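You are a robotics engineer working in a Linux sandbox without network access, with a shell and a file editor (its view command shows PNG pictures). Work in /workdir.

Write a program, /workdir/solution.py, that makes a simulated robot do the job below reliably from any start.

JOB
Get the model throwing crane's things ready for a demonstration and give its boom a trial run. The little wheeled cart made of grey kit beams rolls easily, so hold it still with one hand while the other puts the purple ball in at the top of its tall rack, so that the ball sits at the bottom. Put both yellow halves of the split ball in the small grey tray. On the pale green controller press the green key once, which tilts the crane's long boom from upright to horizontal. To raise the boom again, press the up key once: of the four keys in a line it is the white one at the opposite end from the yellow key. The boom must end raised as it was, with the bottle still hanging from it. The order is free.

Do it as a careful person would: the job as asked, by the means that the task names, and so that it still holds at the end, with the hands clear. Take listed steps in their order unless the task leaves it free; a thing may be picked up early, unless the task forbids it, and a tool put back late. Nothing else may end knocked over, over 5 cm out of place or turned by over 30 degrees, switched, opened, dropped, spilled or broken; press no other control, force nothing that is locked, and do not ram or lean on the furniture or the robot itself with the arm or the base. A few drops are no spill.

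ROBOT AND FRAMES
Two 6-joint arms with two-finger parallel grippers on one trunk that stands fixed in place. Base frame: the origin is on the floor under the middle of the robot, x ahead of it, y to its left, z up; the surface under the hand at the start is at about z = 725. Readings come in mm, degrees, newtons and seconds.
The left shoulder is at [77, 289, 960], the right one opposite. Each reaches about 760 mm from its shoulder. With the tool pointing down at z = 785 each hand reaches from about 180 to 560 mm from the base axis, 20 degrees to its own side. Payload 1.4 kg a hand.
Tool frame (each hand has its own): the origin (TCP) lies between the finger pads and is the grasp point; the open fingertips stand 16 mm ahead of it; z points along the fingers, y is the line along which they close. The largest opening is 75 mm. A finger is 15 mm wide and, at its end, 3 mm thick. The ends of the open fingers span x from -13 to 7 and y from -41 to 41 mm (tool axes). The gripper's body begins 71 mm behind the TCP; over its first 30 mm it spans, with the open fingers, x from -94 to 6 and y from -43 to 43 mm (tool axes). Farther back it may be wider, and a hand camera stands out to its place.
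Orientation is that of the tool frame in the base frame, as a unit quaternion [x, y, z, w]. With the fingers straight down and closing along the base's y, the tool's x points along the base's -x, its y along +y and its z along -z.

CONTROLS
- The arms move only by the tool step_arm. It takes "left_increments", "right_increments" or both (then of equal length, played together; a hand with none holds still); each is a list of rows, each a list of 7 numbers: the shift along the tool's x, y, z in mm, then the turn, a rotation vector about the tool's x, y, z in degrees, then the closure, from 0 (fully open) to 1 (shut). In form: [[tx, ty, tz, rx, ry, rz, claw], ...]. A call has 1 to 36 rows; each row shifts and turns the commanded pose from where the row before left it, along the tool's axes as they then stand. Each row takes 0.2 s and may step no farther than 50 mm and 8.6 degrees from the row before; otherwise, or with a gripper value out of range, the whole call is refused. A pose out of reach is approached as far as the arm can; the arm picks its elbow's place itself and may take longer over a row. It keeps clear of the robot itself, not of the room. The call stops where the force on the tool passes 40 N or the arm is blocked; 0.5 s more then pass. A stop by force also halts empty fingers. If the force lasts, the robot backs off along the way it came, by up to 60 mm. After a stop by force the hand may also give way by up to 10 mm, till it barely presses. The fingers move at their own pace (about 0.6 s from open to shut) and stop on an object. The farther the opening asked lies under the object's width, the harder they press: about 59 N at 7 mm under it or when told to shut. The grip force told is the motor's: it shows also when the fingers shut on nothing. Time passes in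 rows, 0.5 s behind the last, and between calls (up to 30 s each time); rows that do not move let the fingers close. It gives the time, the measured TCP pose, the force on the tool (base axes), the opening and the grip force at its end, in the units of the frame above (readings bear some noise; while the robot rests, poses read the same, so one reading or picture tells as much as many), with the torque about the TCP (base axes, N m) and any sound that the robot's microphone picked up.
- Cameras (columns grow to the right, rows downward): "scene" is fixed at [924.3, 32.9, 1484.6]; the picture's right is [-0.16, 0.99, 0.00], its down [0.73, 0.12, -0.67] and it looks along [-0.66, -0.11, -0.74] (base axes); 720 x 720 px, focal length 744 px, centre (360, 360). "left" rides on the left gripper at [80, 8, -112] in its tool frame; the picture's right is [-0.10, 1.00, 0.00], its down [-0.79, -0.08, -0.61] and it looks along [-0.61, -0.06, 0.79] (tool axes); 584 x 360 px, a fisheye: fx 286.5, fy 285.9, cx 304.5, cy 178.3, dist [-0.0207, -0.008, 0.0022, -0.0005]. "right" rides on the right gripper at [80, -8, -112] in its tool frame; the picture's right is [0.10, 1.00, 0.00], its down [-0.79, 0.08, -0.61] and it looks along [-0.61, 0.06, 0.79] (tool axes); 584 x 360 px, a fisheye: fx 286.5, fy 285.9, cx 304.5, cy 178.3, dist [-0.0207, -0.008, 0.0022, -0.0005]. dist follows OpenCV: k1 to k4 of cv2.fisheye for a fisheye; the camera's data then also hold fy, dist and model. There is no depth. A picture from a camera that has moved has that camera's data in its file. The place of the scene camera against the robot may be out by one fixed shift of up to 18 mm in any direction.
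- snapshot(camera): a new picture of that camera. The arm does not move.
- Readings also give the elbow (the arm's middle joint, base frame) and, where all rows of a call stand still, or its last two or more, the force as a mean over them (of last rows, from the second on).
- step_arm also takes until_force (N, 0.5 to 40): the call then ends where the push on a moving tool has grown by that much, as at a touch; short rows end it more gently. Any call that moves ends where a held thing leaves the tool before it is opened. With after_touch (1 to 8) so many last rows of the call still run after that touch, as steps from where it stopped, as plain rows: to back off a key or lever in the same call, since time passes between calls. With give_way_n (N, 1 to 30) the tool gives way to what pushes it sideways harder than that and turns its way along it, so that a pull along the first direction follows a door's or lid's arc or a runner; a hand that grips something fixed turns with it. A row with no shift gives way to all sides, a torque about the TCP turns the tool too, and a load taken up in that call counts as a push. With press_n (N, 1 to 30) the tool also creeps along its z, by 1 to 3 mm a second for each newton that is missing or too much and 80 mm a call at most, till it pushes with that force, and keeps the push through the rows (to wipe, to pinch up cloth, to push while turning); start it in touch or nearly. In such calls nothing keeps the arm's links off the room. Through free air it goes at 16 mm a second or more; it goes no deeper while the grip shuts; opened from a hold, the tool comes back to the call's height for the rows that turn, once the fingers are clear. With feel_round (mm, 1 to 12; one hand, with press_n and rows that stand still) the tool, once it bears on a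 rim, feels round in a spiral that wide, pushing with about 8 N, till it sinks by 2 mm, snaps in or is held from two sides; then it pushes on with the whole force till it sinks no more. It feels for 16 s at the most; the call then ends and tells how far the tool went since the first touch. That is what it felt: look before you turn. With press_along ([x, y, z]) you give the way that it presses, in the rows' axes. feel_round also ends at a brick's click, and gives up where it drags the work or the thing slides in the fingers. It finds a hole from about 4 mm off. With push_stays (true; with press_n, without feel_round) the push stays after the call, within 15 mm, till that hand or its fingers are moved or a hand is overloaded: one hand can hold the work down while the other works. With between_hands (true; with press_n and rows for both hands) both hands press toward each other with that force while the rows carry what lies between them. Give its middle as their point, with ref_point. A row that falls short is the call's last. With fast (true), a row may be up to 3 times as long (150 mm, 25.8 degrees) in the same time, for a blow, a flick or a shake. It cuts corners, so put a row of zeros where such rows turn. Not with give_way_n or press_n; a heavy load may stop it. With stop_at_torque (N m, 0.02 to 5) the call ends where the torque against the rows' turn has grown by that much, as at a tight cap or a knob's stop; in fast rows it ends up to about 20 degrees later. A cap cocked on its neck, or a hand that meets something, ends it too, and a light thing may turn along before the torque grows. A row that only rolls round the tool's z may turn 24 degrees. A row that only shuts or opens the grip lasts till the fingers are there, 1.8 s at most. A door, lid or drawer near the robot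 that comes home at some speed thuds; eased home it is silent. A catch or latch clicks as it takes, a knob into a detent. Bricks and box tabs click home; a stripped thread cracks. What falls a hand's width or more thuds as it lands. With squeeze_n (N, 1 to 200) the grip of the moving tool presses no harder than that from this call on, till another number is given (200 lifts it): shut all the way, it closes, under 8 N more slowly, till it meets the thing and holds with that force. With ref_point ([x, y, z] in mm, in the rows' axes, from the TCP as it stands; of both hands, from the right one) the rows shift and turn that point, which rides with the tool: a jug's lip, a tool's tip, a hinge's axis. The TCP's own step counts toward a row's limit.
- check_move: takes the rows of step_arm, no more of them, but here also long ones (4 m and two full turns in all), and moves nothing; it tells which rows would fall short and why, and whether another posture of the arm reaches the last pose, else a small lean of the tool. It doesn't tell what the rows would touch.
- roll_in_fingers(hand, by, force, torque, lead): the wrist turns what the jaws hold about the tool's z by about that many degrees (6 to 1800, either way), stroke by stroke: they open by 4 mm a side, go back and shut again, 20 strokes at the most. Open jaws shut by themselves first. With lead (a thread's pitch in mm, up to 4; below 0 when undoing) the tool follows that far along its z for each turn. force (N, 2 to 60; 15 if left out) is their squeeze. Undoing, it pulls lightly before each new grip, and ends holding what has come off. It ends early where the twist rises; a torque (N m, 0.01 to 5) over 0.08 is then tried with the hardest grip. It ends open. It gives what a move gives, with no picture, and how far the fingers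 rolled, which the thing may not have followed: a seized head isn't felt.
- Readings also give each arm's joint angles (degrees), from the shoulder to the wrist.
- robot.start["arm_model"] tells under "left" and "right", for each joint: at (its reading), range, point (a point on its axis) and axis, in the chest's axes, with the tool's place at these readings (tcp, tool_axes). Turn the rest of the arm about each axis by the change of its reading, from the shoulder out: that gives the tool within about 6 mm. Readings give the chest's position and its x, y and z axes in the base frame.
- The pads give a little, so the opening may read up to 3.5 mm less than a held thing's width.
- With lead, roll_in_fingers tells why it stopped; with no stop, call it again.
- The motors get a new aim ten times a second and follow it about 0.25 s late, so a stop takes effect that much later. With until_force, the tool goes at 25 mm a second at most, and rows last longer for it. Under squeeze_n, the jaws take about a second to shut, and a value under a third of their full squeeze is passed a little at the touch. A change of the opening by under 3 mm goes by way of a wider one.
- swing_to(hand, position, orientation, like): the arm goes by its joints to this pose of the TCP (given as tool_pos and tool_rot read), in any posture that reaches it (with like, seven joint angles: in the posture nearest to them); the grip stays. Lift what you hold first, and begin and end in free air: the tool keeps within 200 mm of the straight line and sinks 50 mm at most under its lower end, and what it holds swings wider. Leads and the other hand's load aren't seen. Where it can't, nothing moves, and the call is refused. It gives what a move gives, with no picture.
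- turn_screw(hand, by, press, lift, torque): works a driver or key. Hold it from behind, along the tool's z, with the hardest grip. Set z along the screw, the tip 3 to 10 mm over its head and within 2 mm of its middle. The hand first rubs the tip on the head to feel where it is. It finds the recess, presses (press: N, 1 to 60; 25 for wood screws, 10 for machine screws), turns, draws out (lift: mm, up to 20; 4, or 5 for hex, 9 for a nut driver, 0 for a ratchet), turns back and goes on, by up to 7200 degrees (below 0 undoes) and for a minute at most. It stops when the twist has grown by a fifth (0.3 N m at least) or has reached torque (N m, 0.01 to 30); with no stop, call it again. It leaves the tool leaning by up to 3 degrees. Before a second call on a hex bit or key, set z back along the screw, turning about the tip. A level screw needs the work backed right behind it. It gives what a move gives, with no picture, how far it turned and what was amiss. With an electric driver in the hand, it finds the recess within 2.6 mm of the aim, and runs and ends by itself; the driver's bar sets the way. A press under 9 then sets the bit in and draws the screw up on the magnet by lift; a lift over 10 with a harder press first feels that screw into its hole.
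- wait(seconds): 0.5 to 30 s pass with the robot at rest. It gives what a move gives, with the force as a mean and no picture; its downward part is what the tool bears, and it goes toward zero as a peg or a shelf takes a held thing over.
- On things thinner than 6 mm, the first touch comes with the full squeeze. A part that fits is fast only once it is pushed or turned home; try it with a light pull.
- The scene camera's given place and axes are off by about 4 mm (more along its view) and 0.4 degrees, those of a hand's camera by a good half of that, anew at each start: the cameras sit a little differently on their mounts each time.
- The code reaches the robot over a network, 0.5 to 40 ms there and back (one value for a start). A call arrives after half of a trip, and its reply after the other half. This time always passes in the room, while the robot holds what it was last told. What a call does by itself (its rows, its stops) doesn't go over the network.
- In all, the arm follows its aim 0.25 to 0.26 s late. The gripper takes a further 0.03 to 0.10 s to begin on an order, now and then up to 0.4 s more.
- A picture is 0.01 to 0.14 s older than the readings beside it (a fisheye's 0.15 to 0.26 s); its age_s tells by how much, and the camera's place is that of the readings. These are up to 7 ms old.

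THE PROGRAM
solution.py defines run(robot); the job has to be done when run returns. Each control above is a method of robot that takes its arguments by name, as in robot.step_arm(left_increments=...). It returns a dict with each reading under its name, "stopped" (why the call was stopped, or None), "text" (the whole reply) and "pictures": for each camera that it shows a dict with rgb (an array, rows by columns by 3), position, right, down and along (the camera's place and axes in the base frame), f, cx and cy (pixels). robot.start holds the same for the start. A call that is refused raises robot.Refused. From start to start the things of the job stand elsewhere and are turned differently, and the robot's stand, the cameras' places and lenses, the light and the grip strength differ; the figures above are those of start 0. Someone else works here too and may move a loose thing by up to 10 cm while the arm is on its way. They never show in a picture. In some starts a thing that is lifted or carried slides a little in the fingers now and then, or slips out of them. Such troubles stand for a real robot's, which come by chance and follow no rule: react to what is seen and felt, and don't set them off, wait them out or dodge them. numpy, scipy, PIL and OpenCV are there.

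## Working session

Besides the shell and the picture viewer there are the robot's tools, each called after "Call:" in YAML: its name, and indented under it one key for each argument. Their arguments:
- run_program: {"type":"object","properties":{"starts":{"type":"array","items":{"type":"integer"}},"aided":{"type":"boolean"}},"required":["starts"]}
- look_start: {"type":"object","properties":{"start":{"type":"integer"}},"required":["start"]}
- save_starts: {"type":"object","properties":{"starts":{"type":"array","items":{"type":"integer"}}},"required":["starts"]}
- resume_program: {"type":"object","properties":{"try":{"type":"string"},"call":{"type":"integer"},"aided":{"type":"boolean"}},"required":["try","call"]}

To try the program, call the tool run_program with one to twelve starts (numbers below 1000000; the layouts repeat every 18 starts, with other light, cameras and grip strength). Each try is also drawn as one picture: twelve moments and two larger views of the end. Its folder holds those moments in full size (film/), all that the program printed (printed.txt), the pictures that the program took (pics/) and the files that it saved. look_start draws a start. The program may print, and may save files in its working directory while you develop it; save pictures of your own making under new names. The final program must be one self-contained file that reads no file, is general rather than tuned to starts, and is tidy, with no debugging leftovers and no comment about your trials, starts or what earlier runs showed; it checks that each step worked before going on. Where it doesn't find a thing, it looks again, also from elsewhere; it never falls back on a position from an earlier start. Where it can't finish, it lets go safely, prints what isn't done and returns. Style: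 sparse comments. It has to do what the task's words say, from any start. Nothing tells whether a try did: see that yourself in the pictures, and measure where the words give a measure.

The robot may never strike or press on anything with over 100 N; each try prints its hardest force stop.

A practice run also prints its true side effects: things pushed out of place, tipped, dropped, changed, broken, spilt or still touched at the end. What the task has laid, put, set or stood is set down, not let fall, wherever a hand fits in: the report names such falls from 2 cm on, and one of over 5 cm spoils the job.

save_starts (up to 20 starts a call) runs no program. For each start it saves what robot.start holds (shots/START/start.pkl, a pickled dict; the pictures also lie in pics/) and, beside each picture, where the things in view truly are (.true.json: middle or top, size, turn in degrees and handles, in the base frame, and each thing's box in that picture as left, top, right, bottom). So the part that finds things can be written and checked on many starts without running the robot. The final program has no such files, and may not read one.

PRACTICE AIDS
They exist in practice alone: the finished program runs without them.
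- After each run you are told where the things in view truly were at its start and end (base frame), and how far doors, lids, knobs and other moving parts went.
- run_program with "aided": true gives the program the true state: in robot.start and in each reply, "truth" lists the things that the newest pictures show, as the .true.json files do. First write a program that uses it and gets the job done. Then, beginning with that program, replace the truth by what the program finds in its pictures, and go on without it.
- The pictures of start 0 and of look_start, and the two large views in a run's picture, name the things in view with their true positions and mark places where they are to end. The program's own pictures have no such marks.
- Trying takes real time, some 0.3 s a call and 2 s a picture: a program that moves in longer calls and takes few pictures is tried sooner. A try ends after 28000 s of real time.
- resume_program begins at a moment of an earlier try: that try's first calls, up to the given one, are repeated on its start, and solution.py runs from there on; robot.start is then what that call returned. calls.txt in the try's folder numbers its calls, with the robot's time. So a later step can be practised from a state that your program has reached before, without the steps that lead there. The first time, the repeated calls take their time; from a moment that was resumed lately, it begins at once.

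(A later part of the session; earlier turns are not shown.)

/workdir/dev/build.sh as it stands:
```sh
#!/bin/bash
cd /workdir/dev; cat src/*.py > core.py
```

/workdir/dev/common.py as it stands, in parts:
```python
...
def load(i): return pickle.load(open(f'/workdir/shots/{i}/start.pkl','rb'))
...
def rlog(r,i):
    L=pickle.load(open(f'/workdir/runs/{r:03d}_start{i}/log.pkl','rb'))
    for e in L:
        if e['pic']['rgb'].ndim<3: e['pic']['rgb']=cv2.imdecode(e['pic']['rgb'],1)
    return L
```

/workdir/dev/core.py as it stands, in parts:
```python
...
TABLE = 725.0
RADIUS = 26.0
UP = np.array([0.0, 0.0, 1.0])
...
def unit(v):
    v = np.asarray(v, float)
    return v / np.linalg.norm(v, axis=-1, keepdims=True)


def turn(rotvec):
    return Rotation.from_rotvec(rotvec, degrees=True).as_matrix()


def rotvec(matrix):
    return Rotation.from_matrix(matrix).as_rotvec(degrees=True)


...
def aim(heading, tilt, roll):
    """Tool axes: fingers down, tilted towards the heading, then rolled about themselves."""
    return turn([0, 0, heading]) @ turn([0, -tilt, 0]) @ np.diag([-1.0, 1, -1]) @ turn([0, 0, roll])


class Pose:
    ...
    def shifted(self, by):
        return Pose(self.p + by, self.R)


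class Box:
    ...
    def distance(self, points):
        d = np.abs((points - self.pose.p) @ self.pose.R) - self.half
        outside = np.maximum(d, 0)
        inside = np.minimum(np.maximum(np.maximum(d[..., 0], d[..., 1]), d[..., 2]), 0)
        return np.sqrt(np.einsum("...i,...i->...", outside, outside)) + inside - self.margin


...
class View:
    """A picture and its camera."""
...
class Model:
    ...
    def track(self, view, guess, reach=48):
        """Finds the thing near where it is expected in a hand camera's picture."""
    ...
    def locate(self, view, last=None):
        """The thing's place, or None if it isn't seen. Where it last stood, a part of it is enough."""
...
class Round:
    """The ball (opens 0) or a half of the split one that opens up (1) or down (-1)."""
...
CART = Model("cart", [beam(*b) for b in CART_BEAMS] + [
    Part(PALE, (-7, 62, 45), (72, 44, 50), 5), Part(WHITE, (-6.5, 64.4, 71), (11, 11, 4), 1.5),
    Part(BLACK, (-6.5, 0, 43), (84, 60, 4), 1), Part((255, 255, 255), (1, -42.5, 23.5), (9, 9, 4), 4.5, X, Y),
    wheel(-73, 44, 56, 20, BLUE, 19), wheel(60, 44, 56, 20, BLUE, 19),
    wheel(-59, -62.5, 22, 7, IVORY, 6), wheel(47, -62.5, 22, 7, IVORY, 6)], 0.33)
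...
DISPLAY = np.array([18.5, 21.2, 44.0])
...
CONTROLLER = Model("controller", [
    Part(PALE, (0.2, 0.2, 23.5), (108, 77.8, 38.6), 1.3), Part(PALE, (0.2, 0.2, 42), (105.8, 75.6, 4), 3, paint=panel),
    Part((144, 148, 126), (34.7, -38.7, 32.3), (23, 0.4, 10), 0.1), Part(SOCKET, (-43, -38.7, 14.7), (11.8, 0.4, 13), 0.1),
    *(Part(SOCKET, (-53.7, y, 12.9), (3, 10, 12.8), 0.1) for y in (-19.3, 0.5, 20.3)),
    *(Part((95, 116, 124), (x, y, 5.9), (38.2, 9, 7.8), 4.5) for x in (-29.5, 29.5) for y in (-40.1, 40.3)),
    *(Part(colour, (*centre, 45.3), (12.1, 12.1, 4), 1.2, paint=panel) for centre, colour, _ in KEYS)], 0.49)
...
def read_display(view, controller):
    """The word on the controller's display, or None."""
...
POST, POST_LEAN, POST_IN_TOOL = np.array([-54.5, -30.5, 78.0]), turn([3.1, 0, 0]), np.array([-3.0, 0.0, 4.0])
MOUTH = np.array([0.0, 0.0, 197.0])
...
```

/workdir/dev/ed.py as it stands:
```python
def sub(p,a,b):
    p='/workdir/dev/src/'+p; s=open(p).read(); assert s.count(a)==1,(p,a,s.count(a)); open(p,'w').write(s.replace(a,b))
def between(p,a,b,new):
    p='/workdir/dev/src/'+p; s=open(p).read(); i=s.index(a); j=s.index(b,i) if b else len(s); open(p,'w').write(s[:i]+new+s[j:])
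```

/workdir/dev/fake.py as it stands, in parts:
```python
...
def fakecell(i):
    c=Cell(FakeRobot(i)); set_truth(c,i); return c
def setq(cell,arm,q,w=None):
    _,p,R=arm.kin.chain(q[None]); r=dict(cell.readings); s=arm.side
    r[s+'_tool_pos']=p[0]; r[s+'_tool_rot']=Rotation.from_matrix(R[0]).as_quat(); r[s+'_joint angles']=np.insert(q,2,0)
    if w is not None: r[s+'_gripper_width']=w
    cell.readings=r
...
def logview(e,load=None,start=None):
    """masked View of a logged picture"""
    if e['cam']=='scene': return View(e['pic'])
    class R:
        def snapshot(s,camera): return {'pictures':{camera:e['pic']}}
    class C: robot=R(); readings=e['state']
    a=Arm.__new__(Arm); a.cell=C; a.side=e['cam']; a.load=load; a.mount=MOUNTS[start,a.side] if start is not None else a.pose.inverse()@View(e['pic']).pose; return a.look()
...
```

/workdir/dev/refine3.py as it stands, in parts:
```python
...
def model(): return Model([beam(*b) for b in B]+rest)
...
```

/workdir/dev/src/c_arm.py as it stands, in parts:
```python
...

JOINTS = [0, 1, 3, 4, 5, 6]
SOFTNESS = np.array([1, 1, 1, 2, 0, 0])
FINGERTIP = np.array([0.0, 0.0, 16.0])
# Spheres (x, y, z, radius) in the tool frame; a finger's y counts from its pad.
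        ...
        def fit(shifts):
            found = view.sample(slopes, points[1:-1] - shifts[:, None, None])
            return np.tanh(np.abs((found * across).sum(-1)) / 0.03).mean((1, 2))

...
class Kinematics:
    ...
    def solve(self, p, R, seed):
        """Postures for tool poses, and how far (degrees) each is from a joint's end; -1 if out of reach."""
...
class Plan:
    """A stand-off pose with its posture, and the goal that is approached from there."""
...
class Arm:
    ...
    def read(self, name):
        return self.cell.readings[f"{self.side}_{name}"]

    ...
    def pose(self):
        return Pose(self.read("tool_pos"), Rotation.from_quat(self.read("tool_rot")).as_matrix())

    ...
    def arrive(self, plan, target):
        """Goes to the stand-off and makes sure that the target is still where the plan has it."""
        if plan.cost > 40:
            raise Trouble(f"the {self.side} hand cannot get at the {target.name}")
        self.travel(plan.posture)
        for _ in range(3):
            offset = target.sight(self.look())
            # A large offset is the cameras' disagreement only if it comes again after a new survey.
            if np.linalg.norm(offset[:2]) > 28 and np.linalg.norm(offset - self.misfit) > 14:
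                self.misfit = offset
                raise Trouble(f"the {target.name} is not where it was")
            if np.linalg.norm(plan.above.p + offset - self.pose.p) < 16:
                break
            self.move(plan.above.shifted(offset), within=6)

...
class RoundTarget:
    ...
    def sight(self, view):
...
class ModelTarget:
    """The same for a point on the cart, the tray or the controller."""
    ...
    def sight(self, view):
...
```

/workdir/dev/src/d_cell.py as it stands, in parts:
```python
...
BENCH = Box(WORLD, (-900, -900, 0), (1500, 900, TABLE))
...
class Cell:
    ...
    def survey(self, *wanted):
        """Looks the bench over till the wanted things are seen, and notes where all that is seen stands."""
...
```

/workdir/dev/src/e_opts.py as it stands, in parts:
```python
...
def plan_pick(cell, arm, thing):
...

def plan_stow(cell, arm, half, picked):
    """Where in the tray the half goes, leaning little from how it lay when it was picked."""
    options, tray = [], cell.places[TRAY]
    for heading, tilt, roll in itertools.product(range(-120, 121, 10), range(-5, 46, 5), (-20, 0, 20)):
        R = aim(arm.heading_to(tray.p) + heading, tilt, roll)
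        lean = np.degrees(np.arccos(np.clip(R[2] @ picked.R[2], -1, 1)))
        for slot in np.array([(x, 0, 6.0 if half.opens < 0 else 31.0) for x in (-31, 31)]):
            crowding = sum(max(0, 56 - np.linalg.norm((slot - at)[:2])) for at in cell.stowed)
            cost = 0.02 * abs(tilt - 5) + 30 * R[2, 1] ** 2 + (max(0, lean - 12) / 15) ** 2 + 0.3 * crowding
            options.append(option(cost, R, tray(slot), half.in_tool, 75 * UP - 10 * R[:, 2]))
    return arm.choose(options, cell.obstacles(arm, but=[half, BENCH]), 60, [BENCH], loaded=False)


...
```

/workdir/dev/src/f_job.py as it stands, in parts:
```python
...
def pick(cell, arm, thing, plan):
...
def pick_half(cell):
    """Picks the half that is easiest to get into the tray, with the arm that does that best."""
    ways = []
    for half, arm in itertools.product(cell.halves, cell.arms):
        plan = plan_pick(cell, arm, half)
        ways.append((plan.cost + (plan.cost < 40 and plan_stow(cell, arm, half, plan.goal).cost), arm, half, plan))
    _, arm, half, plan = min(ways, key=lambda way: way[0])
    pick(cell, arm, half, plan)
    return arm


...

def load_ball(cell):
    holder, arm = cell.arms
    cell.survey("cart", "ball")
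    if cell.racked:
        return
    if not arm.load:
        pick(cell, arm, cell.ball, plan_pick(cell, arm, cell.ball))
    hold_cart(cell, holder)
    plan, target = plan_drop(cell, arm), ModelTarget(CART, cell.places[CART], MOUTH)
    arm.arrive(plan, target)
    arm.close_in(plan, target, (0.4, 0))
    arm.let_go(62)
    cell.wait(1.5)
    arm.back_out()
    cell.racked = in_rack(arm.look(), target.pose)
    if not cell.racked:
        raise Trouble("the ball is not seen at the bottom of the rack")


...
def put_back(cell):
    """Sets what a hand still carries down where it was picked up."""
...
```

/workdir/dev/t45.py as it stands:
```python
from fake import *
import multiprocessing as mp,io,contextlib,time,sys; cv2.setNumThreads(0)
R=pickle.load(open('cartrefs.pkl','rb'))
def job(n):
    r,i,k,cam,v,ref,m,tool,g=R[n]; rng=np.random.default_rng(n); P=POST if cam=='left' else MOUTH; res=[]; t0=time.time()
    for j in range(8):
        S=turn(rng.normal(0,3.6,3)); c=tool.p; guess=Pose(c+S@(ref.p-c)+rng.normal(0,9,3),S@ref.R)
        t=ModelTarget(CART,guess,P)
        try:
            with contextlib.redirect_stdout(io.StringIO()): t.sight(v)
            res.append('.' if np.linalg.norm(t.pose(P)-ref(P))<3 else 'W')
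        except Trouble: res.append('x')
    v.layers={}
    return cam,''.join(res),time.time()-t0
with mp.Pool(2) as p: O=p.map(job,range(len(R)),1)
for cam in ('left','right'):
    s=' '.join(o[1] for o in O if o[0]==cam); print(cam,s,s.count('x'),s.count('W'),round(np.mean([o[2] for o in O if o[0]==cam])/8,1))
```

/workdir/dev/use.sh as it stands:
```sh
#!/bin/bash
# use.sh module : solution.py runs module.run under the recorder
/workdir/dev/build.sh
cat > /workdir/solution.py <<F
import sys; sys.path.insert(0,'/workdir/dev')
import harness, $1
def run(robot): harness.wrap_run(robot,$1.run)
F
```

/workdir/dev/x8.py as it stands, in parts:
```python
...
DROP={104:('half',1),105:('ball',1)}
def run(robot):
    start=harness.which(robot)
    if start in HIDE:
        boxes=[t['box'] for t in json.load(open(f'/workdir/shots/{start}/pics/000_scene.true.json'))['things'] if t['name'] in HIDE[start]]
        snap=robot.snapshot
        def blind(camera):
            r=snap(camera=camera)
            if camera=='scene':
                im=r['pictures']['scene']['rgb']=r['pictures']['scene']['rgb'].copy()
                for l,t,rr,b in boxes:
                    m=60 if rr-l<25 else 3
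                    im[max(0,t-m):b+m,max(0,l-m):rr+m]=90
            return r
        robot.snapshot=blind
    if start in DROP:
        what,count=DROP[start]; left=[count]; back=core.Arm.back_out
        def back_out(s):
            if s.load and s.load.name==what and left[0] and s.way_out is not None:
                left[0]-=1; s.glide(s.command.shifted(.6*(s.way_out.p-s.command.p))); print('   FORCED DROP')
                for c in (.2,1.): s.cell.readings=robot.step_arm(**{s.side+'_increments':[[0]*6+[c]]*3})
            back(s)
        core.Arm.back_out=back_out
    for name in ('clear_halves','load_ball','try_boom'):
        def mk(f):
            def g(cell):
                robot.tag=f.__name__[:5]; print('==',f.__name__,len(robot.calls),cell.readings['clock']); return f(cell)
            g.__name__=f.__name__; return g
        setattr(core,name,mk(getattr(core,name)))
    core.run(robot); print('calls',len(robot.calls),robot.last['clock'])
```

```bash
cd /workdir/dev; cat > t52.py <<'E'
from fake import *
import multiprocessing as mp,sys; cv2.setNumThreads(0)
def job(i):
    L=rlog(25,i); o=[]; place=None
    for e in L:
        if e['cam']=='scene' and place is None: place=CONTROLLER.locate(View(e['pic']),fakecell(i).controller)
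    if place is None: place=fakecell(i).controller
    for k,e in enumerate(L):
        if e['cam']=='scene' and e['tag']=='try_b':
            o.append(f"s{k}:{read_display(View(e['pic']),place.shifted([4,-3,0]))}")
        elif e['cam']!='scene' and i in (100,101,102):
            v=logview(e,start=i); pose,m=CONTROLLER.track(v,place)
            if m>.5: o.append(f"h{k}:{np.linalg.norm(v.pose.p-pose(DISPLAY)):.0f}:{read_display(v,pose)}")
    return f'{i} '+' '.join(o)
with mp.Pool(2) as p:
    for s in p.imap(job,[25,31,54,100,101,102,104,105]): print(s,flush=True)
E
OMP_NUM_THREADS=1 python t52.py
```

```text
25 s30:UP s35:LEVEL s36:LEVEL s42:UP
31 s39:UP s43:LEVEL s44:LEVEL s50:UP
54 s30:UP s35:None s38:None s41:None s44:None s49:UP
100 h2:315:None h3:239:UP h4:220:UP h7:318:None h8:298:None h9:276:None h10:262:None h11:350:UP h12:335:None h13:353:None h16:320:None h17:317:UP h18:298:UP h19:286:UP h20:370:UP h21:361:UP h22:377:UP h25:322:None h28:317:None h38:513:UP s39:UP h40:254:UP h41:193:None h42:188:UP s43:LEVEL s44:LEVEL h45:248:None h46:205:None h47:201:None s48:UP h51:322:None
101 h2:483:None h3:335:UP h4:323:UP h5:313:None h6:343:UP h7:318:UP h8:337:UP h10:329:UP h11:316:UP h12:304:None h13:382:None h14:366:None h15:374:None h27:492:UP s28:None h29:249:UP h30:201:None h31:196:None s32:None h33:236:LEVEL h34:236:LEVEL s35:None h36:249:LEVEL h37:209:None h38:205:None s39:None h40:237:UP h41:237:UP
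102 h2:592:UP h3:571:UP h4:522:UP h5:313:None h6:291:None h7:277:None h8:299:UP h9:286:UP h10:297:UP h13:367:UP h17:438:UP h18:319:UP h19:310:UP h20:298:UP h21:290:UP h22:356:UP h23:348:UP h24:359:UP h29:287:None h32:347:None h33:391:None h40:507:None s41:UP h42:261:UP h43:195:UP h44:189:UP s45:None h46:255:LEVEL h47:255:LEVEL s48:LEVEL h49:261:LEVEL h50:207:None h51:204:None s52:None h53:248:UP h54:248:UP
104 s38:UP s44:LEVEL s45:LEVEL s51:UP
105 s30:UP s36:LEVEL s37:LEVEL s42:UP
```

```bash
cd /workdir/dev; sed -i 's/rng.normal(0,3.6,3)); c=tool.p; guess=Pose(c+S@(ref.p-c)+rng.normal(0,9,3)/rng.normal(0,3.6,3)); c=tool.p; guess=Pose(c+S@(ref.p-c)+rng.normal(0,SIG,3)/; s/^R=pickle/SIG=float(sys.argv[1]); core.Model.track.__defaults__=(int(sys.argv[2]),)\nR=pickle/' t45.py; export OMP_NUM_THREADS=1; (python t45.py 14 48 > o1.txt; python t45.py 14 72 > o2.txt) > /dev/null 2>&1 &
sleep 570; cat o1.txt o2.txt
```

```text
left ........ ....x... ..W..... ........ ........ ....x... ........ ........ ........ .x...... ........ ........ ........ ....x... ........ 4 1 1.6
right ........ .x...... ........ ........ ...x.... .......W ........ .Wx.x... ........ ..W..... ........ ....xx.. ........ ........ ....x... 7 3 1.2
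left ........ ....x... ..W..... ........ ........ ....x... ........ ........ ........ ........ ........ ........ ........ x....... ........ 3 1 1.5
right ........ .x....x. ........ ........ ...x.... .......W ........ .Wx.x... ........ ..W..... ........ ....xx.. .x...... ........ ...xx... 10 3 1.2
```

```bash
cd /workdir/dev; cat > t53.py <<'E'
from fake import *
import multiprocessing as mp,io,contextlib,time,sys; cv2.setNumThreads(0)
R=pickle.load(open('cartrefs.pkl','rb'))
idx={'left':[n for n,r in enumerate(R) if r[3]=='left'],'right':[n for n,r in enumerate(R) if r[3]=='right']}
def job(a):
    n,J=a
    r,i,k,cam,v,ref,m,tool,g=R[n]; rng=np.random.default_rng(n); P=POST if cam=='left' else MOUTH; res=[]
    for j in range(8):
        S=turn(rng.normal(0,3.6,3)); c=tool.p; guess=Pose(c+S@(ref.p-c)+rng.normal(0,14,3),S@ref.R)
        if j not in J: continue
        t=ModelTarget(CART,guess,P); out=io.StringIO()
        try:
            with contextlib.redirect_stdout(out): t.sight(v)
            res.append(f'{cam} ref {m:.2f} got {out.getvalue().split()[2]} err {t.pose(P)-ref(P)} start {guess(P)-ref(P)} {rotvec(S)}')
            with contextlib.redirect_stdout(out): t.sight(v)
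            res.append(f'   again {t.pose(P)-ref(P)}')
        except Trouble: res.append(f'{cam} x start {guess(P)-ref(P)} {rotvec(S)}')
    return '\n'.join(res)
jobs=[(idx['left'][2],[2]),(idx['right'][5],[7]),(idx['right'][7],[1,2,4]),(idx['right'][9],[2]),(idx['right'][11],[4,5]),(idx['left'][1],[4]),(idx['left'][5],[4])]
with mp.Pool(2) as p:
    for s in p.imap(job,jobs): print(s)
E
OMP_NUM_THREADS=1 python t53.py
```

```text
left ref 0.53 got 0.35 err [4.  4.6 2.2] start [ 23.5 -23.   15. ] [ 1.1  1.8 -5.4]
   again [ 0.6 -0.2  0.4]
right ref 0.64 got 0.41 err [ -4.6 -11.   -1. ] start [ -6.5 -20.3   2.8] [ 4.  -4.6 -2.4]
   again [-0.3  0.1 -0.3]
right ref 0.65 got 0.34 err [ 2.  11.6 -0.4] start [25.   4.4 -7.1] [-5.2  3.7 -2.1]
   again [ 1.9 12.3 -0.9]
right x start [18.7  8.3 23.2] [0.7 0.8 1.2]
right x start [ -8.9  -0.1 -31.8] [ 5.2 -2.2  0.3]
right ref 0.63 got 0.4 err [-2.  -9.3 -1.8] start [ 13.4 -13.3 -13.2] [ 1.2 -2.3  7.2]
   again [ 0.1 -0.  -0. ]
right x start [-11.4  -5.5  39. ] [-4.8  0.2  4.7]
right x start [ 31.5  24.6 -16.8] [-3.6 -5.8 -1.5]
left x start [-14.7 -30.4 -14.6] [-3.6  2.8  7.4]
left x start [18.2 14.2  5.5] [-0.5 -6.7 -1.5]
```

```bash
cd /workdir; for n in cart tray controller; do echo $n; grep -h "sight $n" runs/02[1-5]_start*/out.txt | awk '{print $3}' | sort -n | awk '{a[NR]=$1} END{print NR, a[1],a[2],a[3],a[4],a[5],a[6],a[7],a[8], "median", a[int(NR/2)]}'; done; grep -H "sight cart 0.[34]" runs/02[1-5]_start*/out.txt | cut -c1-120
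```

```text
cart
96 0.22 0.23 0.24 0.34 0.35 0.36 0.41 0.43 median 0.53
tray
72 0.42 0.47 0.57 0.58 0.6 0.61 0.63 0.63 median 0.72
controller
126 0.64 0.64 0.66 0.69 0.7 0.7 0.72 0.72 median 0.85
runs/021_start12/out.txt:     sight cart 0.45 [  7.5  -1.  -12.4] [1.1 3.8 0.1]
runs/021_start25/out.txt:     sight cart 0.47 [ -3.2 -10.1   9.8] [-4.5 -2.9 -2.1]
runs/021_start25/out.txt:     sight cart 0.44 [ 0.5 -6.3 12.2] [-4.8 -2.1 -3.4]
runs/021_start25/out.txt:     sight cart 0.47 [-3.  -8.  11.4] [-4.4 -3.  -2.1]
runs/021_start25/out.txt:     sight cart 0.49 [-3.3 -7.6 12.5] [-4.3 -2.9 -2.3]
runs/025_start100/out.txt:     sight cart 0.46 [-1.5 -5.7  1.3] [0.2 2.7 1.9]
runs/025_start100/out.txt:     sight cart 0.48 [-0.2 -4.4  1.5] [0.3 2.7 1.9]
runs/025_start100/out.txt:     sight cart 0.47 [-0.4 -4.5  1.8] [0.3 2.6 1.7]
runs/025_start101/out.txt:     sight cart 0.49 [ 2.1  7.1 -1.4] [-0.3 -0.8 -1.2]
runs/025_start102/out.txt:     sight cart 0.44 [-16.9  11.8 -13.1] [ 1.4  3.6 -0.2]
runs/025_start104/out.txt:     sight cart 0.47 [ -1.8 -15.9   7.3] [-1.6 -4.4 -1.5]
runs/025_start104/out.txt:     sight cart 0.47 [ -1.6 -13.6   7.8] [-1.6 -4.3 -1.4]
runs/025_start105/out.txt:     sight cart 0.47 [-5.5 -4.2  7.4] [-0.8 -1.8  0.2]
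runs/025_start25/out.txt:     sight cart 0.47 [-3.2 -9.7  9.9] [-4.4 -2.8 -2.2]
runs/025_start25/out.txt:     sight cart 0.35 [13.8  2.7  1.7] [1.7 1.9 2.7]
runs/025_start31/out.txt:     sight cart 0.41 [ 2.4 -0.4  5.1] [ 0.6 -3.7 -2.3]
runs/025_start31/out.txt:     sight cart 0.34 [3.5 0.8 6.1] [ 0.3 -3.6 -2.4]
runs/025_start31/out.txt:     sight cart 0.36 [ 2.6 -0.6  4.7] [-0.1 -3.7 -2.5]
runs/025_start54/out.txt:     sight cart 0.43 [-5.6  0.2 21. ] [-4.3 -0.7 -0.5]
```

```bash
cd /workdir/dev; grep -n "sight cart\|holding\|survey\|load_ball" ../runs/025_start25/out.txt | cut -c1-150 | sed -n 4,20p; cat > e9.py <<'E'
from ed import *
between('c_arm.py','''        pose, match = self.model.fit(view, self.pose, (4, 2.5, 2, 1.3, 1.3))''','''        if match < min(self.model.sure, 0.4)''','''        point, sigmas = self.pose(self.point), (4, 2.5, 2, 1.3, 1.3)
        ray = unit(point - view.pose.p)
        pose, match = self.model.fit(view, self.pose, sigmas)
        for farther, spin in ((0, 0), (25, 0), (-25, 0), (0, 7), (0, -7)):
            if match < 0.5:
                guess, _ = self.model.track(view, Pose(point + farther * ray, turn(spin * ray)) @ self.pose.shifted(-point))
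                pose, match = max((pose, match), self.model.fit(view, guess, sigmas), key=lambda fit: fit[1])
''')
E
python e9.py; ./build.sh; OMP_NUM_THREADS=1 timeout 560 python t45.py 14 48
```

```text
24:   survey set() {'cart': (329, -175, -123), 'cont': (606, -28, -119), 'tray': (400, 56, 160)} [ 517.4 -271.2  751. ] False in [37.7 -2.3 26.1] [-27
25:== load_ball 68 144.9
26:   survey set() {'cart': (329, -175, -123), 'cont': (606, -28, -119), 'tray': (400, 56, 160)} [ 517.4 -271.2  751. ] False in [37.7 -2.4 26.1] [-27
31:     sight cart 0.53 [-0.6 -9.9  9.2] [-3.9 -2.9 -2. ]
32:     sight cart 0.51 [ -1.4 -10.6   9.5] [-4.3 -2.8 -2.1]
33:     sight cart 0.47 [-3.2 -9.7  9.9] [-4.4 -2.8 -2.2]
34:   holding 10.8
35:     sight cart 0.35 [13.8  2.7  1.7] [1.7 1.9 2.7]
36:     sight cart 0.6 [19.  -1.   0.3] [4.4 7.  3.8]
39:   survey set() {'cart': (331, -177, -121), 'cont': (607, -29, -119), 'tray': (402, 55, 160)} None True in [37.6 -2.1 26.1] [-27.4   3.7  25.9]
48:   survey set() {'cart': (331, -177, -121), 'cont': (607, -29, -119), 'tray': (401, 55, 160)} None True in [37.6 -2.1 26.1] [-27.4   3.7  25.9]
60:   survey set() {'cart': (331, -177, -121), 'cont': (607, -29, -119), 'tray': (402, 55, 160)} None True in [37.6 -2.  26. ] [-27.3   3.7  25.9]
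61:== load_ball 162 346.5
62:   survey set() {'cart': (331, -177, -121), 'cont': (607, -29, -119), 'tray': (402, 55, 160)} None True in [37.6 -2.  26.1] [-27.4   3.8  25.9]
left ........ ........ ........ ........ ........ ........ ........ ........ ........ .x...... ........ ........ ........ ....x... ........ 2 0 2.8
right ........ ........ ........ ........ ...x.... .......W ........ ..x..... ........ ........ ........ ....xx.. ........ ........ ....x... 5 1 1.5
```

```bash
cd /workdir/dev; cat > e9.py <<'E'
from ed import *
sub('f_job.py','''def load_ball(cell):
    holder, arm = cell.arms
    cell.survey("cart", "ball")
    if cell.racked:
        return
    if not arm.load:
        pick(''','''def pass_ball(cell):
    """Has the left hand set the ball down on a free spot that the right one reaches."""
    arm, ball = cell.left, cell.ball
    if not arm.load:
        plan = plan_pick(cell, arm, free_spot(cell))
        pick(cell, arm, ball, plan_pick(cell, arm, ball))
        height = arm.picked.goal(ball.in_tool)[2] - TABLE - RADIUS
        arm.picked = Plan(0, plan.above, plan.goal.shifted(height * UP), plan.posture)
    put_back(cell)
    cell.survey("ball")


def load_ball(cell):
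    holder, arm = cell.arms
    cell.survey("cart", "ball")
    if cell.racked:
        return
    if not arm.load:
        if holder.load or plan_pick(cell, arm, cell.ball).cost > TOO_HARD:
            pass_ball(cell)
        pick(''')
sub('f_job.py','plan.cost < 40 and','plan.cost < TOO_HARD and')
sub('c_arm.py','if plan.cost > 40:','if plan.cost > TOO_HARD:')
sub('c_arm.py','''JOINTS = [0, 1, 3, 4, 5, 6]
''','''JOINTS = [0, 1, 3, 4, 5, 6]
TOO_HARD = 40
''')
sub('e_opts.py','''def plan_stow(''','''def free_spot(cell):
    """A place for the ball that both hands reach, with room around it."""
    obstacles = cell.obstacles(cell.left, but=[cell.ball, BENCH, "arm"])
    spots = [np.array([x, y, TABLE + RADIUS]) for x in (430, 480, 530, 580) for y in range(-160, 81, 40)]
    roomy = sorted(spots, key=lambda spot: -min(box.distance(spot) for box in obstacles))[:8]
    return min((Round(spot, 0, 1) for spot in roomy), key=lambda ball: sum(plan_pick(cell, arm, ball).cost for arm in cell.arms))


def plan_stow(''')
E
python e9.py; ./build.sh; cat > t54.py <<'E'
from fake import *
import multiprocessing as mp,sys,time; cv2.setNumThreads(0)
def job(i):
    c=fakecell(i); L,R=c.left,c.right; c.halves=[]
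    for b,park in((R,(230,-230,1015)),(L,(230,230,1015))):
        q,_=b.kin.solve(np.array([park],float),aim(0,18,0)[None],b.joints); setq(c,b,q[0])
    t=time.time(); s=free_spot(c); t=time.time()-t
    room=min(b.distance(s.centre) for b in c.obstacles(L,but=[c.ball,BENCH,'arm']))
    return f'{i} {s.centre} room {room:.0f} L{plan_pick(c,L,s).cost:.1f} R{plan_pick(c,R,s).cost:.1f} {t:.0f}s'
with mp.Pool(2) as p:
    for s in p.imap(job,range(18)): print(s,flush=True)
E
OMP_NUM_THREADS=1 python t54.py
```

```text
0 [480. -80. 751.] room 81 L0.5 R0.0 3s
1 [580. -40. 751.] room 34 L1.4 R1.3 2s
2 [580.   0. 751.] room 52 L0.7 R1.4 2s
3 [530. -80. 751.] room 80 L0.7 R0.2 2s
4 [530.   0. 751.] room 44 L0.4 R1.4 2s
5 [480. -40. 751.] room 69 L0.4 R0.4 2s
6 [580. -40. 751.] room 82 L0.8 R1.8 2s
7 [480. -80. 751.] room 68 L0.5 R0.0 2s
8 [530.   0. 751.] room 49 L0.4 R1.1 2s
9 [530. -40. 751.] room 53 L0.6 R0.4 2s
10 [530.   0. 751.] room 49 L0.4 R0.4 3s
11 [580.   0. 751.] room 52 L0.7 R1.4 2s
12 [580. -80. 751.] room 117 L1.6 R1.1 3s
13 [530.   0. 751.] room 48 L0.4 R0.4 3s
14 [480. -40. 751.] room 52 L0.4 R0.3 3s
15 [480.  80. 751.] room 43 L0.2 R0.5 2s
16 [530.  40. 751.] room 54 L0.4 R1.3 3s
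17 [530.  40. 751.] room 54 L0.4 R1.3 3s
```

```bash
cd /workdir/dev; sed -i 's/for box in obstacles))\[:8\]/for box in obstacles))[:3]/' src/e_opts.py; ./build.sh; OMP_NUM_THREADS=1 python t54.py | tr '\n' '|'; cat > e9.py <<'E'
s=open('x8.py').read()
s=s.replace("    for name in ('clear_halves'","""    if start in RELAY:
        load=core.load_ball; plan_pick=core.plan_pick; state=[0]
        def load_ball(cell):
            if not state[0]:
                state[0]=1; cell.survey('ball'); R=cell.right
                P=plan_pick(cell,R,core.free_spot(cell)); core.pick(cell,R,cell.ball,plan_pick(cell,R,cell.ball))
                h=R.picked.goal([-6,0,1])[2]-751; R.picked=Plan(0,P.above,P.goal.shifted(h*UP),P.posture); core.put_back(cell); print('   MOVED BALL')
            load(cell)
        def pp(cell,arm,thing):
            P=plan_pick(cell,arm,thing)
            if state[0]==1 and arm is cell.right and thing is cell.ball: state[0]=2; P.cost=100
            return P
        core.load_ball=load_ball; core.plan_pick=pp
    for name in ('clear_halves'""").replace("def run(robot):","RELAY=[106,107]\ndef run(robot):")
open('x8.py','w').write(s)
E
python e9.py; ./use.sh x8
```

```text
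0 [ 530. -120.  751.] room 115 L2.3 R0.2 1s|1 [580.  80. 751.] room 57 L1.0 R9.5 1s|2 [580.   0. 751.] room 52 L0.7 R1.4 1s|3 [ 530. -160.  751.] room 98 L8.9 R0.2 1s|4 [ 580. -120.  751.] room 91 L20.1 R0.4 1s|5 [ 580. -120.  751.] room 91 L10.7 R0.4 1s|6 [580. -80. 751.] room 117 L3.3 R2.3 1s|7 [480. -80. 751.] room 68 L0.5 R0.0 1s|8 [ 580. -120.  751.] room 91 L12.7 R0.4 1s|9 [ 530. -120.  751.] room 95 L7.2 R0.2 1s|10 [480. -40. 751.] room 59 L0.6 R0.6 1s|11 [580.   0. 751.] room 52 L0.7 R1.4 1s|12 [ 580. -120.  751.] room 148 L17.9 R3.3 1s|13 [530. -80. 751.] room 73 L1.3 R1.0 1s|14 [ 530. -120.  751.] room 66 L3.7 R0.2 1s|15 [530.  80. 751.] room 60 L1.6 R1.0 1s|16 [ 580. -120.  751.] room 91 L11.6 R0.4 1s|17 [ 580. -120.  751.] room 91 L11.5 R0.4 1s|
```

Call:
run_program:
  starts: [54,104,105,106,102]
  aided: true

```text
start 54: the program ran to its end; ended at 459 s after 162 calls; force stops 0; side effects: none; picture: runs/027_start54/film.png
truly, at the start (base frame, mm): ball cart middle [323.0, -133.0, 834.0], turned -87.0 degrees; plastic ball middle [499.0, -235.0, 751.0], turned -77.0 degrees; cart ball rack top [315.0, -140.0, 770.0], turned -87.0 degrees; half of a split ball middle [525.0, 155.0, 738.0], turned -55.0 degrees; grey scrap tray top [431.0, 78.0, 728.0], turned -135.0 degrees; half of a split ball middle [502.0, -35.0, 738.0], turned -135.0 degrees; level key middle [640.0, 30.0, 770.0], slid to -0.0 (shut 0.0, open 2.0); up key middle [652.0, 52.0, 770.0], slid to -0.0 (shut 0.0, open 2.0); ball gate middle [282.0, -139.0, 781.0], turned to 0.0 degrees (shut 0.0, open 95.0); cart lamp key middle [379.0, -131.0, 796.0], slid to -0.0 (shut 0.0, open 2.0); scrap tray middle [431.0, 78.0, 742.0], turned -135.0 degrees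; cart wheel middle [355.0, -65.0, 753.0], turned to 0.0 degrees (shut 0.0, open 360.0); cart wheel middle [362.0, -198.0, 753.0], turned to 0.0 degrees (shut 0.0, open 360.0); cart front wheel middle [254.0, -190.0, 736.0], turned to 0.0 degrees (shut 0.0, open 360.0); printer front flap middle [279.0, -456.0, 935.0], turned to -0.0 degrees (shut 0.0, open 88.0); cart front wheel middle [249.0, -83.0, 736.0], turned to 0.0 degrees (shut 0.0, open 360.0)
truly, at the end (base frame, mm): ball cart middle [322.0, -133.0, 834.0], turned -87.0 degrees; plastic ball middle [317.0, -142.0, 796.0], turned 52.0 degrees; cart ball rack top [313.0, -140.0, 770.0], turned -87.0 degrees; half of a split ball middle [409.0, 58.0, 742.0], turned 153.0 degrees; grey scrap tray top [435.0, 80.0, 728.0], turned -134.0 degrees; half of a split ball middle [460.0, 108.0, 742.0], turned -179.0 degrees; level key middle [640.0, 30.0, 770.0], slid to -0.0 (shut 0.0, open 2.0); up key middle [652.0, 52.0, 770.0], slid to -0.0 (shut 0.0, open 2.0); printer front flap middle [279.0, -456.0, 935.0], turned to -0.0 degrees (shut 0.0, open 88.0); ball gate middle [281.0, -139.0, 781.0], turned to 0.0 degrees (shut 0.0, open 95.0); cart lamp key middle [378.0, -131.0, 796.0], slid to -0.0 (shut 0.0, open 2.0); cart front wheel middle [253.0, -190.0, 736.0], turned to 7.7 degrees (shut 0.0, open 360.0); cart wheel middle [360.0, -199.0, 753.0], turned to -1.3 degrees (shut 0.0, open 360.0); cart front wheel middle [248.0, -83.0, 736.0], turned to 3.0 degrees (shut 0.0, open 360.0); cart wheel middle [354.0, -65.0, 753.0], turned to -1.5 degrees (shut 0.0, open 360.0); scrap tray middle [435.0, 80.0, 742.0], turned -134.0 degrees
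truly, parts that move: level key slides from 0 (shut) to 2 (open) mm: -0 at the start, -0 to 2 on the way, -0 at the end; up key slides from 0 (shut) to 2 (open) mm: -0 at the start, -0 to 2 on the way, -0 at the end; ball gate turns from 0 (shut) to 95 (open) degrees: 0 at the start, 0 to 0 on the way, 0 at the end; cart lamp key slides from 0 (shut) to 2 (open) mm: -0 at the start, -0 to -0 on the way, -0 at the end; cart wheel turns from 0 (shut) to 360 (open) degrees: 0 at the start, -0.3 to 0 on the way, -0.3 at the end; cart wheel turns from 0 (shut) to 360 (open) degrees: 0 at the start, -0.5 to 0 on the way, -0.5 at the end; cart front wheel turns from 0 (shut) to 360 (open) degrees: 0 at the start, -0.9 to 0 on the way, -0.9 at the end; printer front flap turns from 0 (shut) to 88 (open) degrees: -0 at the start, -0 to -0 on the way, -0 at the end
t': (641, 9, -119), 'tray': (428, 79, 46)} None True in [-39.1   3.4  26.1] [31.5  0.9 26. ]
== try_boom 162 458.3
All done.
calls 162 458.3
real 730

start 104: the program ran to its end; ended at 377 s after 183 calls; force stops 0; side effects: none; picture: runs/027_start104/film.png
truly, at the start (base frame, mm): ball cart middle [353.0, -144.0, 834.0], turned -105.0 degrees; plastic ball middle [525.0, -288.0, 751.0], turned 155.0 degrees; cart ball rack top [344.0, -147.0, 770.0], turned -105.0 degrees; half of a split ball middle [495.0, 115.0, 738.0], turned -63.0 degrees; grey scrap tray top [400.0, 52.0, 728.0], turned 131.0 degrees; half of a split ball middle [467.0, -71.0, 738.0], turned -135.0 degrees; level key middle [604.0, -6.0, 770.0], slid to -0.0 (shut 0.0, open 2.0); up key middle [617.0, 17.0, 770.0], slid to -0.0 (shut 0.0, open 2.0); cart lamp key middle [408.0, -158.0, 796.0], slid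 to -0.0 (shut 0.0, open 2.0); ball gate middle [313.0, -136.0, 781.0], turned to 0.0 degrees (shut 0.0, open 95.0); cart wheel middle [370.0, -218.0, 753.0], turned to 0.0 degrees (shut 0.0, open 360.0); cart front wheel middle [271.0, -177.0, 736.0], turned to 0.0 degrees (shut 0.0, open 360.0); cart wheel middle [405.0, -88.0, 753.0], turned to 0.0 degrees (shut 0.0, open 360.0); cart front wheel middle [298.0, -74.0, 736.0], turned to 0.0 degrees (shut 0.0, open 360.0); printer front flap middle [244.0, -491.0, 935.0], turned to -0.0 degrees (shut 0.0, open 88.0); scrap tray middle [400.0, 52.0, 742.0], turned 131.0 degrees
truly, at the end (base frame, mm): ball cart middle [357.0, -146.0, 834.0], turned -103.0 degrees; plastic ball middle [350.0, -148.0, 796.0], turned -41.0 degrees; cart ball rack top [348.0, -150.0, 770.0], turned -103.0 degrees; half of a split ball middle [417.0, 27.0, 742.0], turned -116.0 degrees; grey scrap tray top [402.0, 50.0, 728.0], turned 130.0 degrees; half of a split ball middle [382.0, 83.0, 742.0], turned 176.0 degrees; level key middle [604.0, -6.0, 770.0], slid to -0.0 (shut 0.0, open 2.0); up key middle [617.0, 17.0, 770.0], slid to -0.0 (shut 0.0, open 2.0); ball gate middle [317.0, -140.0, 781.0], turned to 0.0 degrees (shut 0.0, open 95.0); printer front flap middle [244.0, -491.0, 935.0], turned to -0.0 degrees (shut 0.0, open 88.0); cart front wheel middle [275.0, -181.0, 736.0], turned to -18.1 degrees (shut 0.0, open 360.0); cart lamp key middle [412.0, -159.0, 796.0], slid to -0.0 (shut 0.0, open 2.0); cart wheel middle [376.0, -219.0, 753.0], turned to -12.4 degrees (shut 0.0, open 360.0); cart front wheel middle [300.0, -77.0, 736.0], turned to 6.2 degrees (shut 0.0, open 360.0); cart wheel middle [407.0, -89.0, 753.0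], turned to -5.9 degrees (shut 0.0, open 360.0); long boom middle [584.0, 250.0, 977.0], turned to -0.0 degrees (shut 0.0, open 54.0)
truly, parts that move: level key slides from 0 (shut) to 2 (open) mm: -0 at the start, -0 to 2 on the way, -0 at the end; up key slides from 0 (shut) to 2 (open) mm: -0 at the start, -0 to 2 on the way, -0 at the end; cart lamp key slides from 0 (shut) to 2 (open) mm: -0 at the start, -0 to -0 on the way, -0 at the end; ball gate turns from 0 (shut) to 95 (open) degrees: 0 at the start, 0 to 0 on the way, 0 at the end; cart wheel turns from 0 (shut) to 360 (open) degrees: 0 at the start, -0.1 to 0 on the way, -0.1 at the end; cart front wheel turns from 0 (shut) to 360 (open) degrees: 0 at the start, -0.1 to 0 on the way, -0.1 at the end; cart wheel turns from 0 (shut) to 360 (open) degrees: 0 at the start, 0 to 0 on the way, -0 at the end; cart front wheel turns from 0 (shut) to 360 (open) degrees: 0 at the start, 0 to 0 on the way, 0 at the end
 (607, -31, -120), 'tray': (403, 43, 130)} None True in [43.6 -4.3 26. ] [-22.7   5.6  26.1]
== try_boom 183 376.2
All done.
calls 183 376.2
real 611

start 105: the program ran to its end; ended at 386 s after 198 calls; force stops 0; side effects: none; picture: runs/027_start105/film.png
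truly, at the start (base frame, mm): ball cart middle [362.0, -216.0, 834.0], turned -118.0 degrees; plastic ball middle [518.0, -300.0, 751.0], turned 158.0 degrees; cart ball rack top [352.0, -217.0, 770.0], turned -118.0 degrees; half of a split ball middle [498.0, 123.0, 738.0], turned 9.0 degrees; grey scrap tray top [445.0, -3.0, 728.0], turned -42.0 degrees; half of a split ball middle [502.0, -106.0, 738.0], turned -135.0 degrees; level key middle [640.0, -41.0, 770.0], slid to -0.0 (shut 0.0, open 2.0); up key middle [652.0, -18.0, 770.0], slid to -0.0 (shut 0.0, open 2.0); ball gate middle [325.0, -199.0, 781.0], turned to 0.0 degrees (shut 0.0, open 95.0); cart lamp key middle [412.0, -243.0, 796.0], slid to -0.0 (shut 0.0, open 2.0); cart wheel middle [362.0, -292.0, 753.0], turned to 0.0 degrees (shut 0.0, open 360.0); cart front wheel middle [274.0, -229.0, 736.0], turned to 0.0 degrees (shut 0.0, open 360.0); cart wheel middle [425.0, -174.0, 753.0], turned to 0.0 degrees (shut 0.0, open 360.0); cart front wheel middle [325.0, -135.0, 736.0], turned to 0.0 degrees (shut 0.0, open 360.0); scrap tray middle [445.0, -3.0, 742.0], turned -42.0 degrees; printer front flap middle [280.0, -526.0, 935.0], turned to -0.0 degrees (shut 0.0, open 88.0)
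truly, at the end (base frame, mm): ball cart middle [361.0, -216.0, 834.0], turned -118.0 degrees; plastic ball middle [352.0, -218.0, 796.0], turned -37.0 degrees; half of a split ball middle [471.0, -28.0, 742.0], turned -105.0 degrees; grey scrap tray top [444.0, -4.0, 728.0], turned -41.0 degrees; half of a split ball middle [419.0, 21.0, 742.0], turned -19.0 degrees; level key middle [640.0, -41.0, 770.0], slid to -0.0 (shut 0.0, open 2.0); up key middle [652.0, -18.0, 770.0], slid to -0.0 (shut 0.0, open 2.0); ball gate middle [323.0, -200.0, 781.0], turned to 0.0 degrees (shut 0.0, open 95.0); cart front wheel middle [273.0, -230.0, 736.0], turned to 4.3 degrees (shut 0.0, open 360.0); cart lamp key middle [411.0, -242.0, 796.0], slid to -0.0 (shut 0.0, open 2.0); cart wheel middle [362.0, -292.0, 753.0], turned to 0.2 degrees (shut 0.0, open 360.0); cart front wheel middle [322.0, -135.0, 736.0], turned to 17.3 degrees (shut 0.0, open 360.0); printer front flap middle [280.0, -526.0, 935.0], turned to -0.0 degrees (shut 0.0, open 88.0); cart wheel middle [424.0, -173.0, 753.0], turned to 2.7 degrees (shut 0.0, open 360.0); long boom middle [619.0, 215.0, 977.0], turned to -0.0 degrees (shut 0.0, open 54.0); bottle cap middle [432.0, 403.0, 699.0], turned -135.0 degrees
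truly, parts that move: level key slides from 0 (shut) to 2 (open) mm: -0 at the start, -0 to 2 on the way, -0 at the end; up key slides from 0 (shut) to 2 (open) mm: -0 at the start, -0 to 2 on the way, -0 at the end; ball gate turns from 0 (shut) to 95 (open) degrees: 0 at the start, 0 to 0 on the way, 0 at the end; cart lamp key slides from 0 (shut) to 2 (open) mm: -0 at the start, -0 to -0 on the way, -0 at the end; cart wheel turns from 0 (shut) to 360 (open) degrees: 0 at the start, -1.3 to 0.2 on the way, 0.2 at the end; cart front wheel turns from 0 (shut) to 360 (open) degrees: 0 at the start, -0.6 to 0 on the way, -0.6 at the end; cart wheel turns from 0 (shut) to 360 (open) degrees: 0 at the start, -0.2 to 0 on the way, -0.2 at the end; cart front wheel turns from 0 (shut) to 360 (open) degrees: 0 at the start, -0.4 to 0 on the way, -0.4 at the end
 (645, -64, -119), 'tray': (442, -8, 139)} None True in [-36.    2.7  26.3] [38.1 -1.  26.1]
== try_boom 198 385.4
All done.
calls 198 385.4
real 598

start 106: the program ran to its end; ended at 460 s after 214 calls; force stops 0; side effects: none; picture: runs/027_start106/film.png
truly, at the start (base frame, mm): ball cart middle [389.0, -108.0, 834.0], turned -105.0 degrees; plastic ball middle [547.0, -298.0, 751.0], turned 109.0 degrees; cart ball rack top [379.0, -112.0, 770.0], turned -105.0 degrees; half of a split ball middle [532.0, 178.0, 738.0], turned 44.0 degrees; grey scrap tray top [431.0, 78.0, 728.0], turned -135.0 degrees; half of a split ball middle [502.0, -35.0, 738.0], turned -135.0 degrees; level key middle [640.0, 30.0, 770.0], slid to -0.0 (shut 0.0, open 2.0); up key middle [652.0, 52.0, 770.0], slid to -0.0 (shut 0.0, open 2.0); ball gate middle [348.0, -101.0, 781.0], turned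 to 0.0 degrees (shut 0.0, open 95.0); cart lamp key middle [443.0, -123.0, 796.0], slid to -0.0 (shut 0.0, open 2.0); cart front wheel middle [306.0, -142.0, 736.0], turned to 0.0 degrees (shut 0.0, open 360.0); cart wheel middle [406.0, -182.0, 753.0], turned to 0.0 degrees (shut 0.0, open 360.0); cart front wheel middle [334.0, -38.0, 736.0], turned to 0.0 degrees (shut 0.0, open 360.0); cart wheel middle [440.0, -53.0, 753.0], turned to 0.0 degrees (shut 0.0, open 360.0); scrap tray middle [431.0, 78.0, 742.0], turned -135.0 degrees; printer front flap middle [279.0, -456.0, 935.0], turned to -0.0 degrees (shut 0.0, open 88.0)
truly, at the end (base frame, mm): ball cart middle [375.0, -105.0, 834.0], turned -105.0 degrees; plastic ball middle [365.0, -109.0, 796.0], turned 21.0 degrees; cart ball rack top [366.0, -108.0, 770.0], turned -105.0 degrees; half of a split ball middle [449.0, 102.0, 742.0], turned 2.0 degrees; grey scrap tray top [431.0, 78.0, 728.0], turned -135.0 degrees; half of a split ball middle [405.0, 63.0, 742.0], turned -116.0 degrees; level key middle [640.0, 30.0, 770.0], slid to -0.0 (shut 0.0, open 2.0); up key middle [652.0, 52.0, 770.0], slid to -0.0 (shut 0.0, open 2.0); printer front flap middle [279.0, -456.0, 935.0], turned to -0.0 degrees (shut 0.0, open 88.0); ball gate middle [335.0, -98.0, 781.0], turned to 0.0 degrees (shut 0.0, open 95.0); cart front wheel middle [293.0, -139.0, 736.0], turned to 68.3 degrees (shut 0.0, open 360.0); cart wheel middle [393.0, -179.0, 753.0], turned to 26.3 degrees (shut 0.0, open 360.0); cart lamp key middle [430.0, -119.0, 796.0], slid to -0.0 (shut 0.0, open 2.0); cart front wheel middle [319.0, -35.0, 736.0], turned to 66.4 degrees (shut 0.0, open 360.0); scrap tray middle [431.0, 78.0, 742.0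], turned -135.0 degrees; cart wheel middle [426.0, -49.0, 753.0], turned to 28.4 degrees (shut 0.0, open 360.0)
truly, parts that move: level key slides from 0 (shut) to 2 (open) mm: -0 at the start, -0 to 2 on the way, -0 at the end; up key slides from 0 (shut) to 2 (open) mm: -0 at the start, -0 to 2 on the way, -0 at the end; ball gate turns from 0 (shut) to 95 (open) degrees: 0 at the start, 0 to 0 on the way, 0 at the end; cart lamp key slides from 0 (shut) to 2 (open) mm: -0 at the start, -0 to -0 on the way, -0 at the end; cart front wheel turns from 0 (shut) to 360 (open) degrees: 0 at the start, 0 to 0 on the way, 0 at the end; cart wheel turns from 0 (shut) to 360 (open) degrees: 0 at the start, 0 to 0 on the way, 0 at the end; cart front wheel turns from 0 (shut) to 360 (open) degrees: 0 at the start, 0 to 0 on the way, 0 at the end; cart wheel turns from 0 (shut) to 360 (open) degrees: 0 at the start, 0 to 0 on the way, 0 at the end
t': (641, 7, -119), 'tray': (429, 74, 45)} None True in [-32.3   8.3  26.2] [26.5  3.5 26.2]
== try_boom 213 457.5
All done.
calls 214 459.7
real 715

start 102: the program ran to its end; ended at 804 s after 202 calls; force stops 0; side effects: none; picture: runs/027_start102/film.png
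truly, at the start (base frame, mm): ball cart middle [355.0, -54.0, 834.0], turned -126.0 degrees; plastic ball middle [496.0, -134.0, 751.0], turned -160.0 degrees; cart ball rack top [344.0, -54.0, 770.0], turned -126.0 degrees; half of a split ball middle [511.0, 254.0, 738.0], turned -155.0 degrees; grey scrap tray top [450.0, 158.0, 728.0], turned -54.0 degrees; half of a split ball middle [502.0, 35.0, 738.0], turned -135.0 degrees; level key middle [640.0, 100.0, 770.0], slid to -0.0 (shut 0.0, open 2.0); up key middle [652.0, 123.0, 770.0], slid to -0.0 (shut 0.0, open 2.0); cart lamp key middle [401.0, -87.0, 796.0], slid to -0.0 (shut 0.0, open 2.0); ball gate middle [320.0, -33.0, 781.0], turned to 0.0 degrees (shut 0.0, open 95.0); cart wheel middle [344.0, -129.0, 753.0], turned to 0.0 degrees (shut 0.0, open 360.0); cart front wheel middle [266.0, -55.0, 736.0], turned to 0.0 degrees (shut 0.0, open 360.0); cart wheel middle [423.0, -21.0, 753.0], turned to 0.0 degrees (shut 0.0, open 360.0); printer front flap middle [279.0, -385.0, 935.0], turned to -0.0 degrees (shut 0.0, open 88.0); cart front wheel middle [328.0, 31.0, 736.0], turned to 0.0 degrees (shut 0.0, open 360.0); scrap tray middle [450.0, 158.0, 742.0], turned -54.0 degrees
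truly, at the end (base frame, mm): ball cart middle [354.0, -54.0, 834.0], turned -126.0 degrees; plastic ball middle [345.0, -55.0, 796.0], turned -39.0 degrees; cart ball rack top [344.0, -54.0, 770.0], turned -126.0 degrees; half of a split ball middle [426.0, 180.0, 742.0], turned -118.0 degrees; grey scrap tray top [450.0, 158.0, 728.0], turned -54.0 degrees; half of a split ball middle [470.0, 130.0, 742.0], turned 160.0 degrees; level key middle [640.0, 100.0, 770.0], slid to -0.0 (shut 0.0, open 2.0); up key middle [652.0, 123.0, 770.0], slid to -0.0 (shut 0.0, open 2.0); printer front flap middle [279.0, -385.0, 935.0], turned to -0.0 degrees (shut 0.0, open 88.0); cart wheel middle [344.0, -129.0, 753.0], turned to 0.8 degrees (shut 0.0, open 360.0); cart lamp key middle [400.0, -87.0, 796.0], slid to -0.0 (shut 0.0, open 2.0); ball gate middle [319.0, -32.0, 781.0], turned to 0.0 degrees (shut 0.0, open 95.0); cart front wheel middle [265.0, -55.0, 736.0], turned to 2.9 degrees (shut 0.0, open 360.0); cart front wheel middle [327.0, 31.0, 736.0], turned to 4.2 degrees (shut 0.0, open 360.0); printer paper drawer middle [373.0, -435.0, 776.0], slid to 0.0 (shut 0.0, open 310.0); scrap tray middle [450.0, 158.0, 742.0], turned -54.0 degrees
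truly, parts that move: level key slides from 0 (shut) to 2 (open) mm: -0 at the start, -0 to 2 on the way, -0 at the end; up key slides from 0 (shut) to 2 (open) mm: -0 at the start, -0 to 2 on the way, -0 at the end; cart lamp key slides from 0 (shut) to 2 (open) mm: -0 at the start, -0 to -0 on the way, -0 at the end; ball gate turns from 0 (shut) to 95 (open) degrees: 0 at the start, 0 to 0 on the way, 0 at the end; cart wheel turns from 0 (shut) to 360 (open) degrees: 0 at the start, 0 to 0.8 on the way, 0.8 at the end; cart front wheel turns from 0 (shut) to 360 (open) degrees: 0 at the start, 0 to 0 on the way, 0 at the end; cart wheel turns from 0 (shut) to 360 (open) degrees: 0 at the start, 0 to 0 on the way, 0 at the end; printer front flap turns from 0 (shut) to 88 (open) degrees: -0 at the start, -0 to -0 on the way, -0 at the end
445, 165, 126), 'cart': (363, -64, -125)} None True in [29.7  8.4 26.2] [-37.1   3.5  26.2]
== try_boom 202 803.7
All done.
calls 202 803.7
real 1331
```

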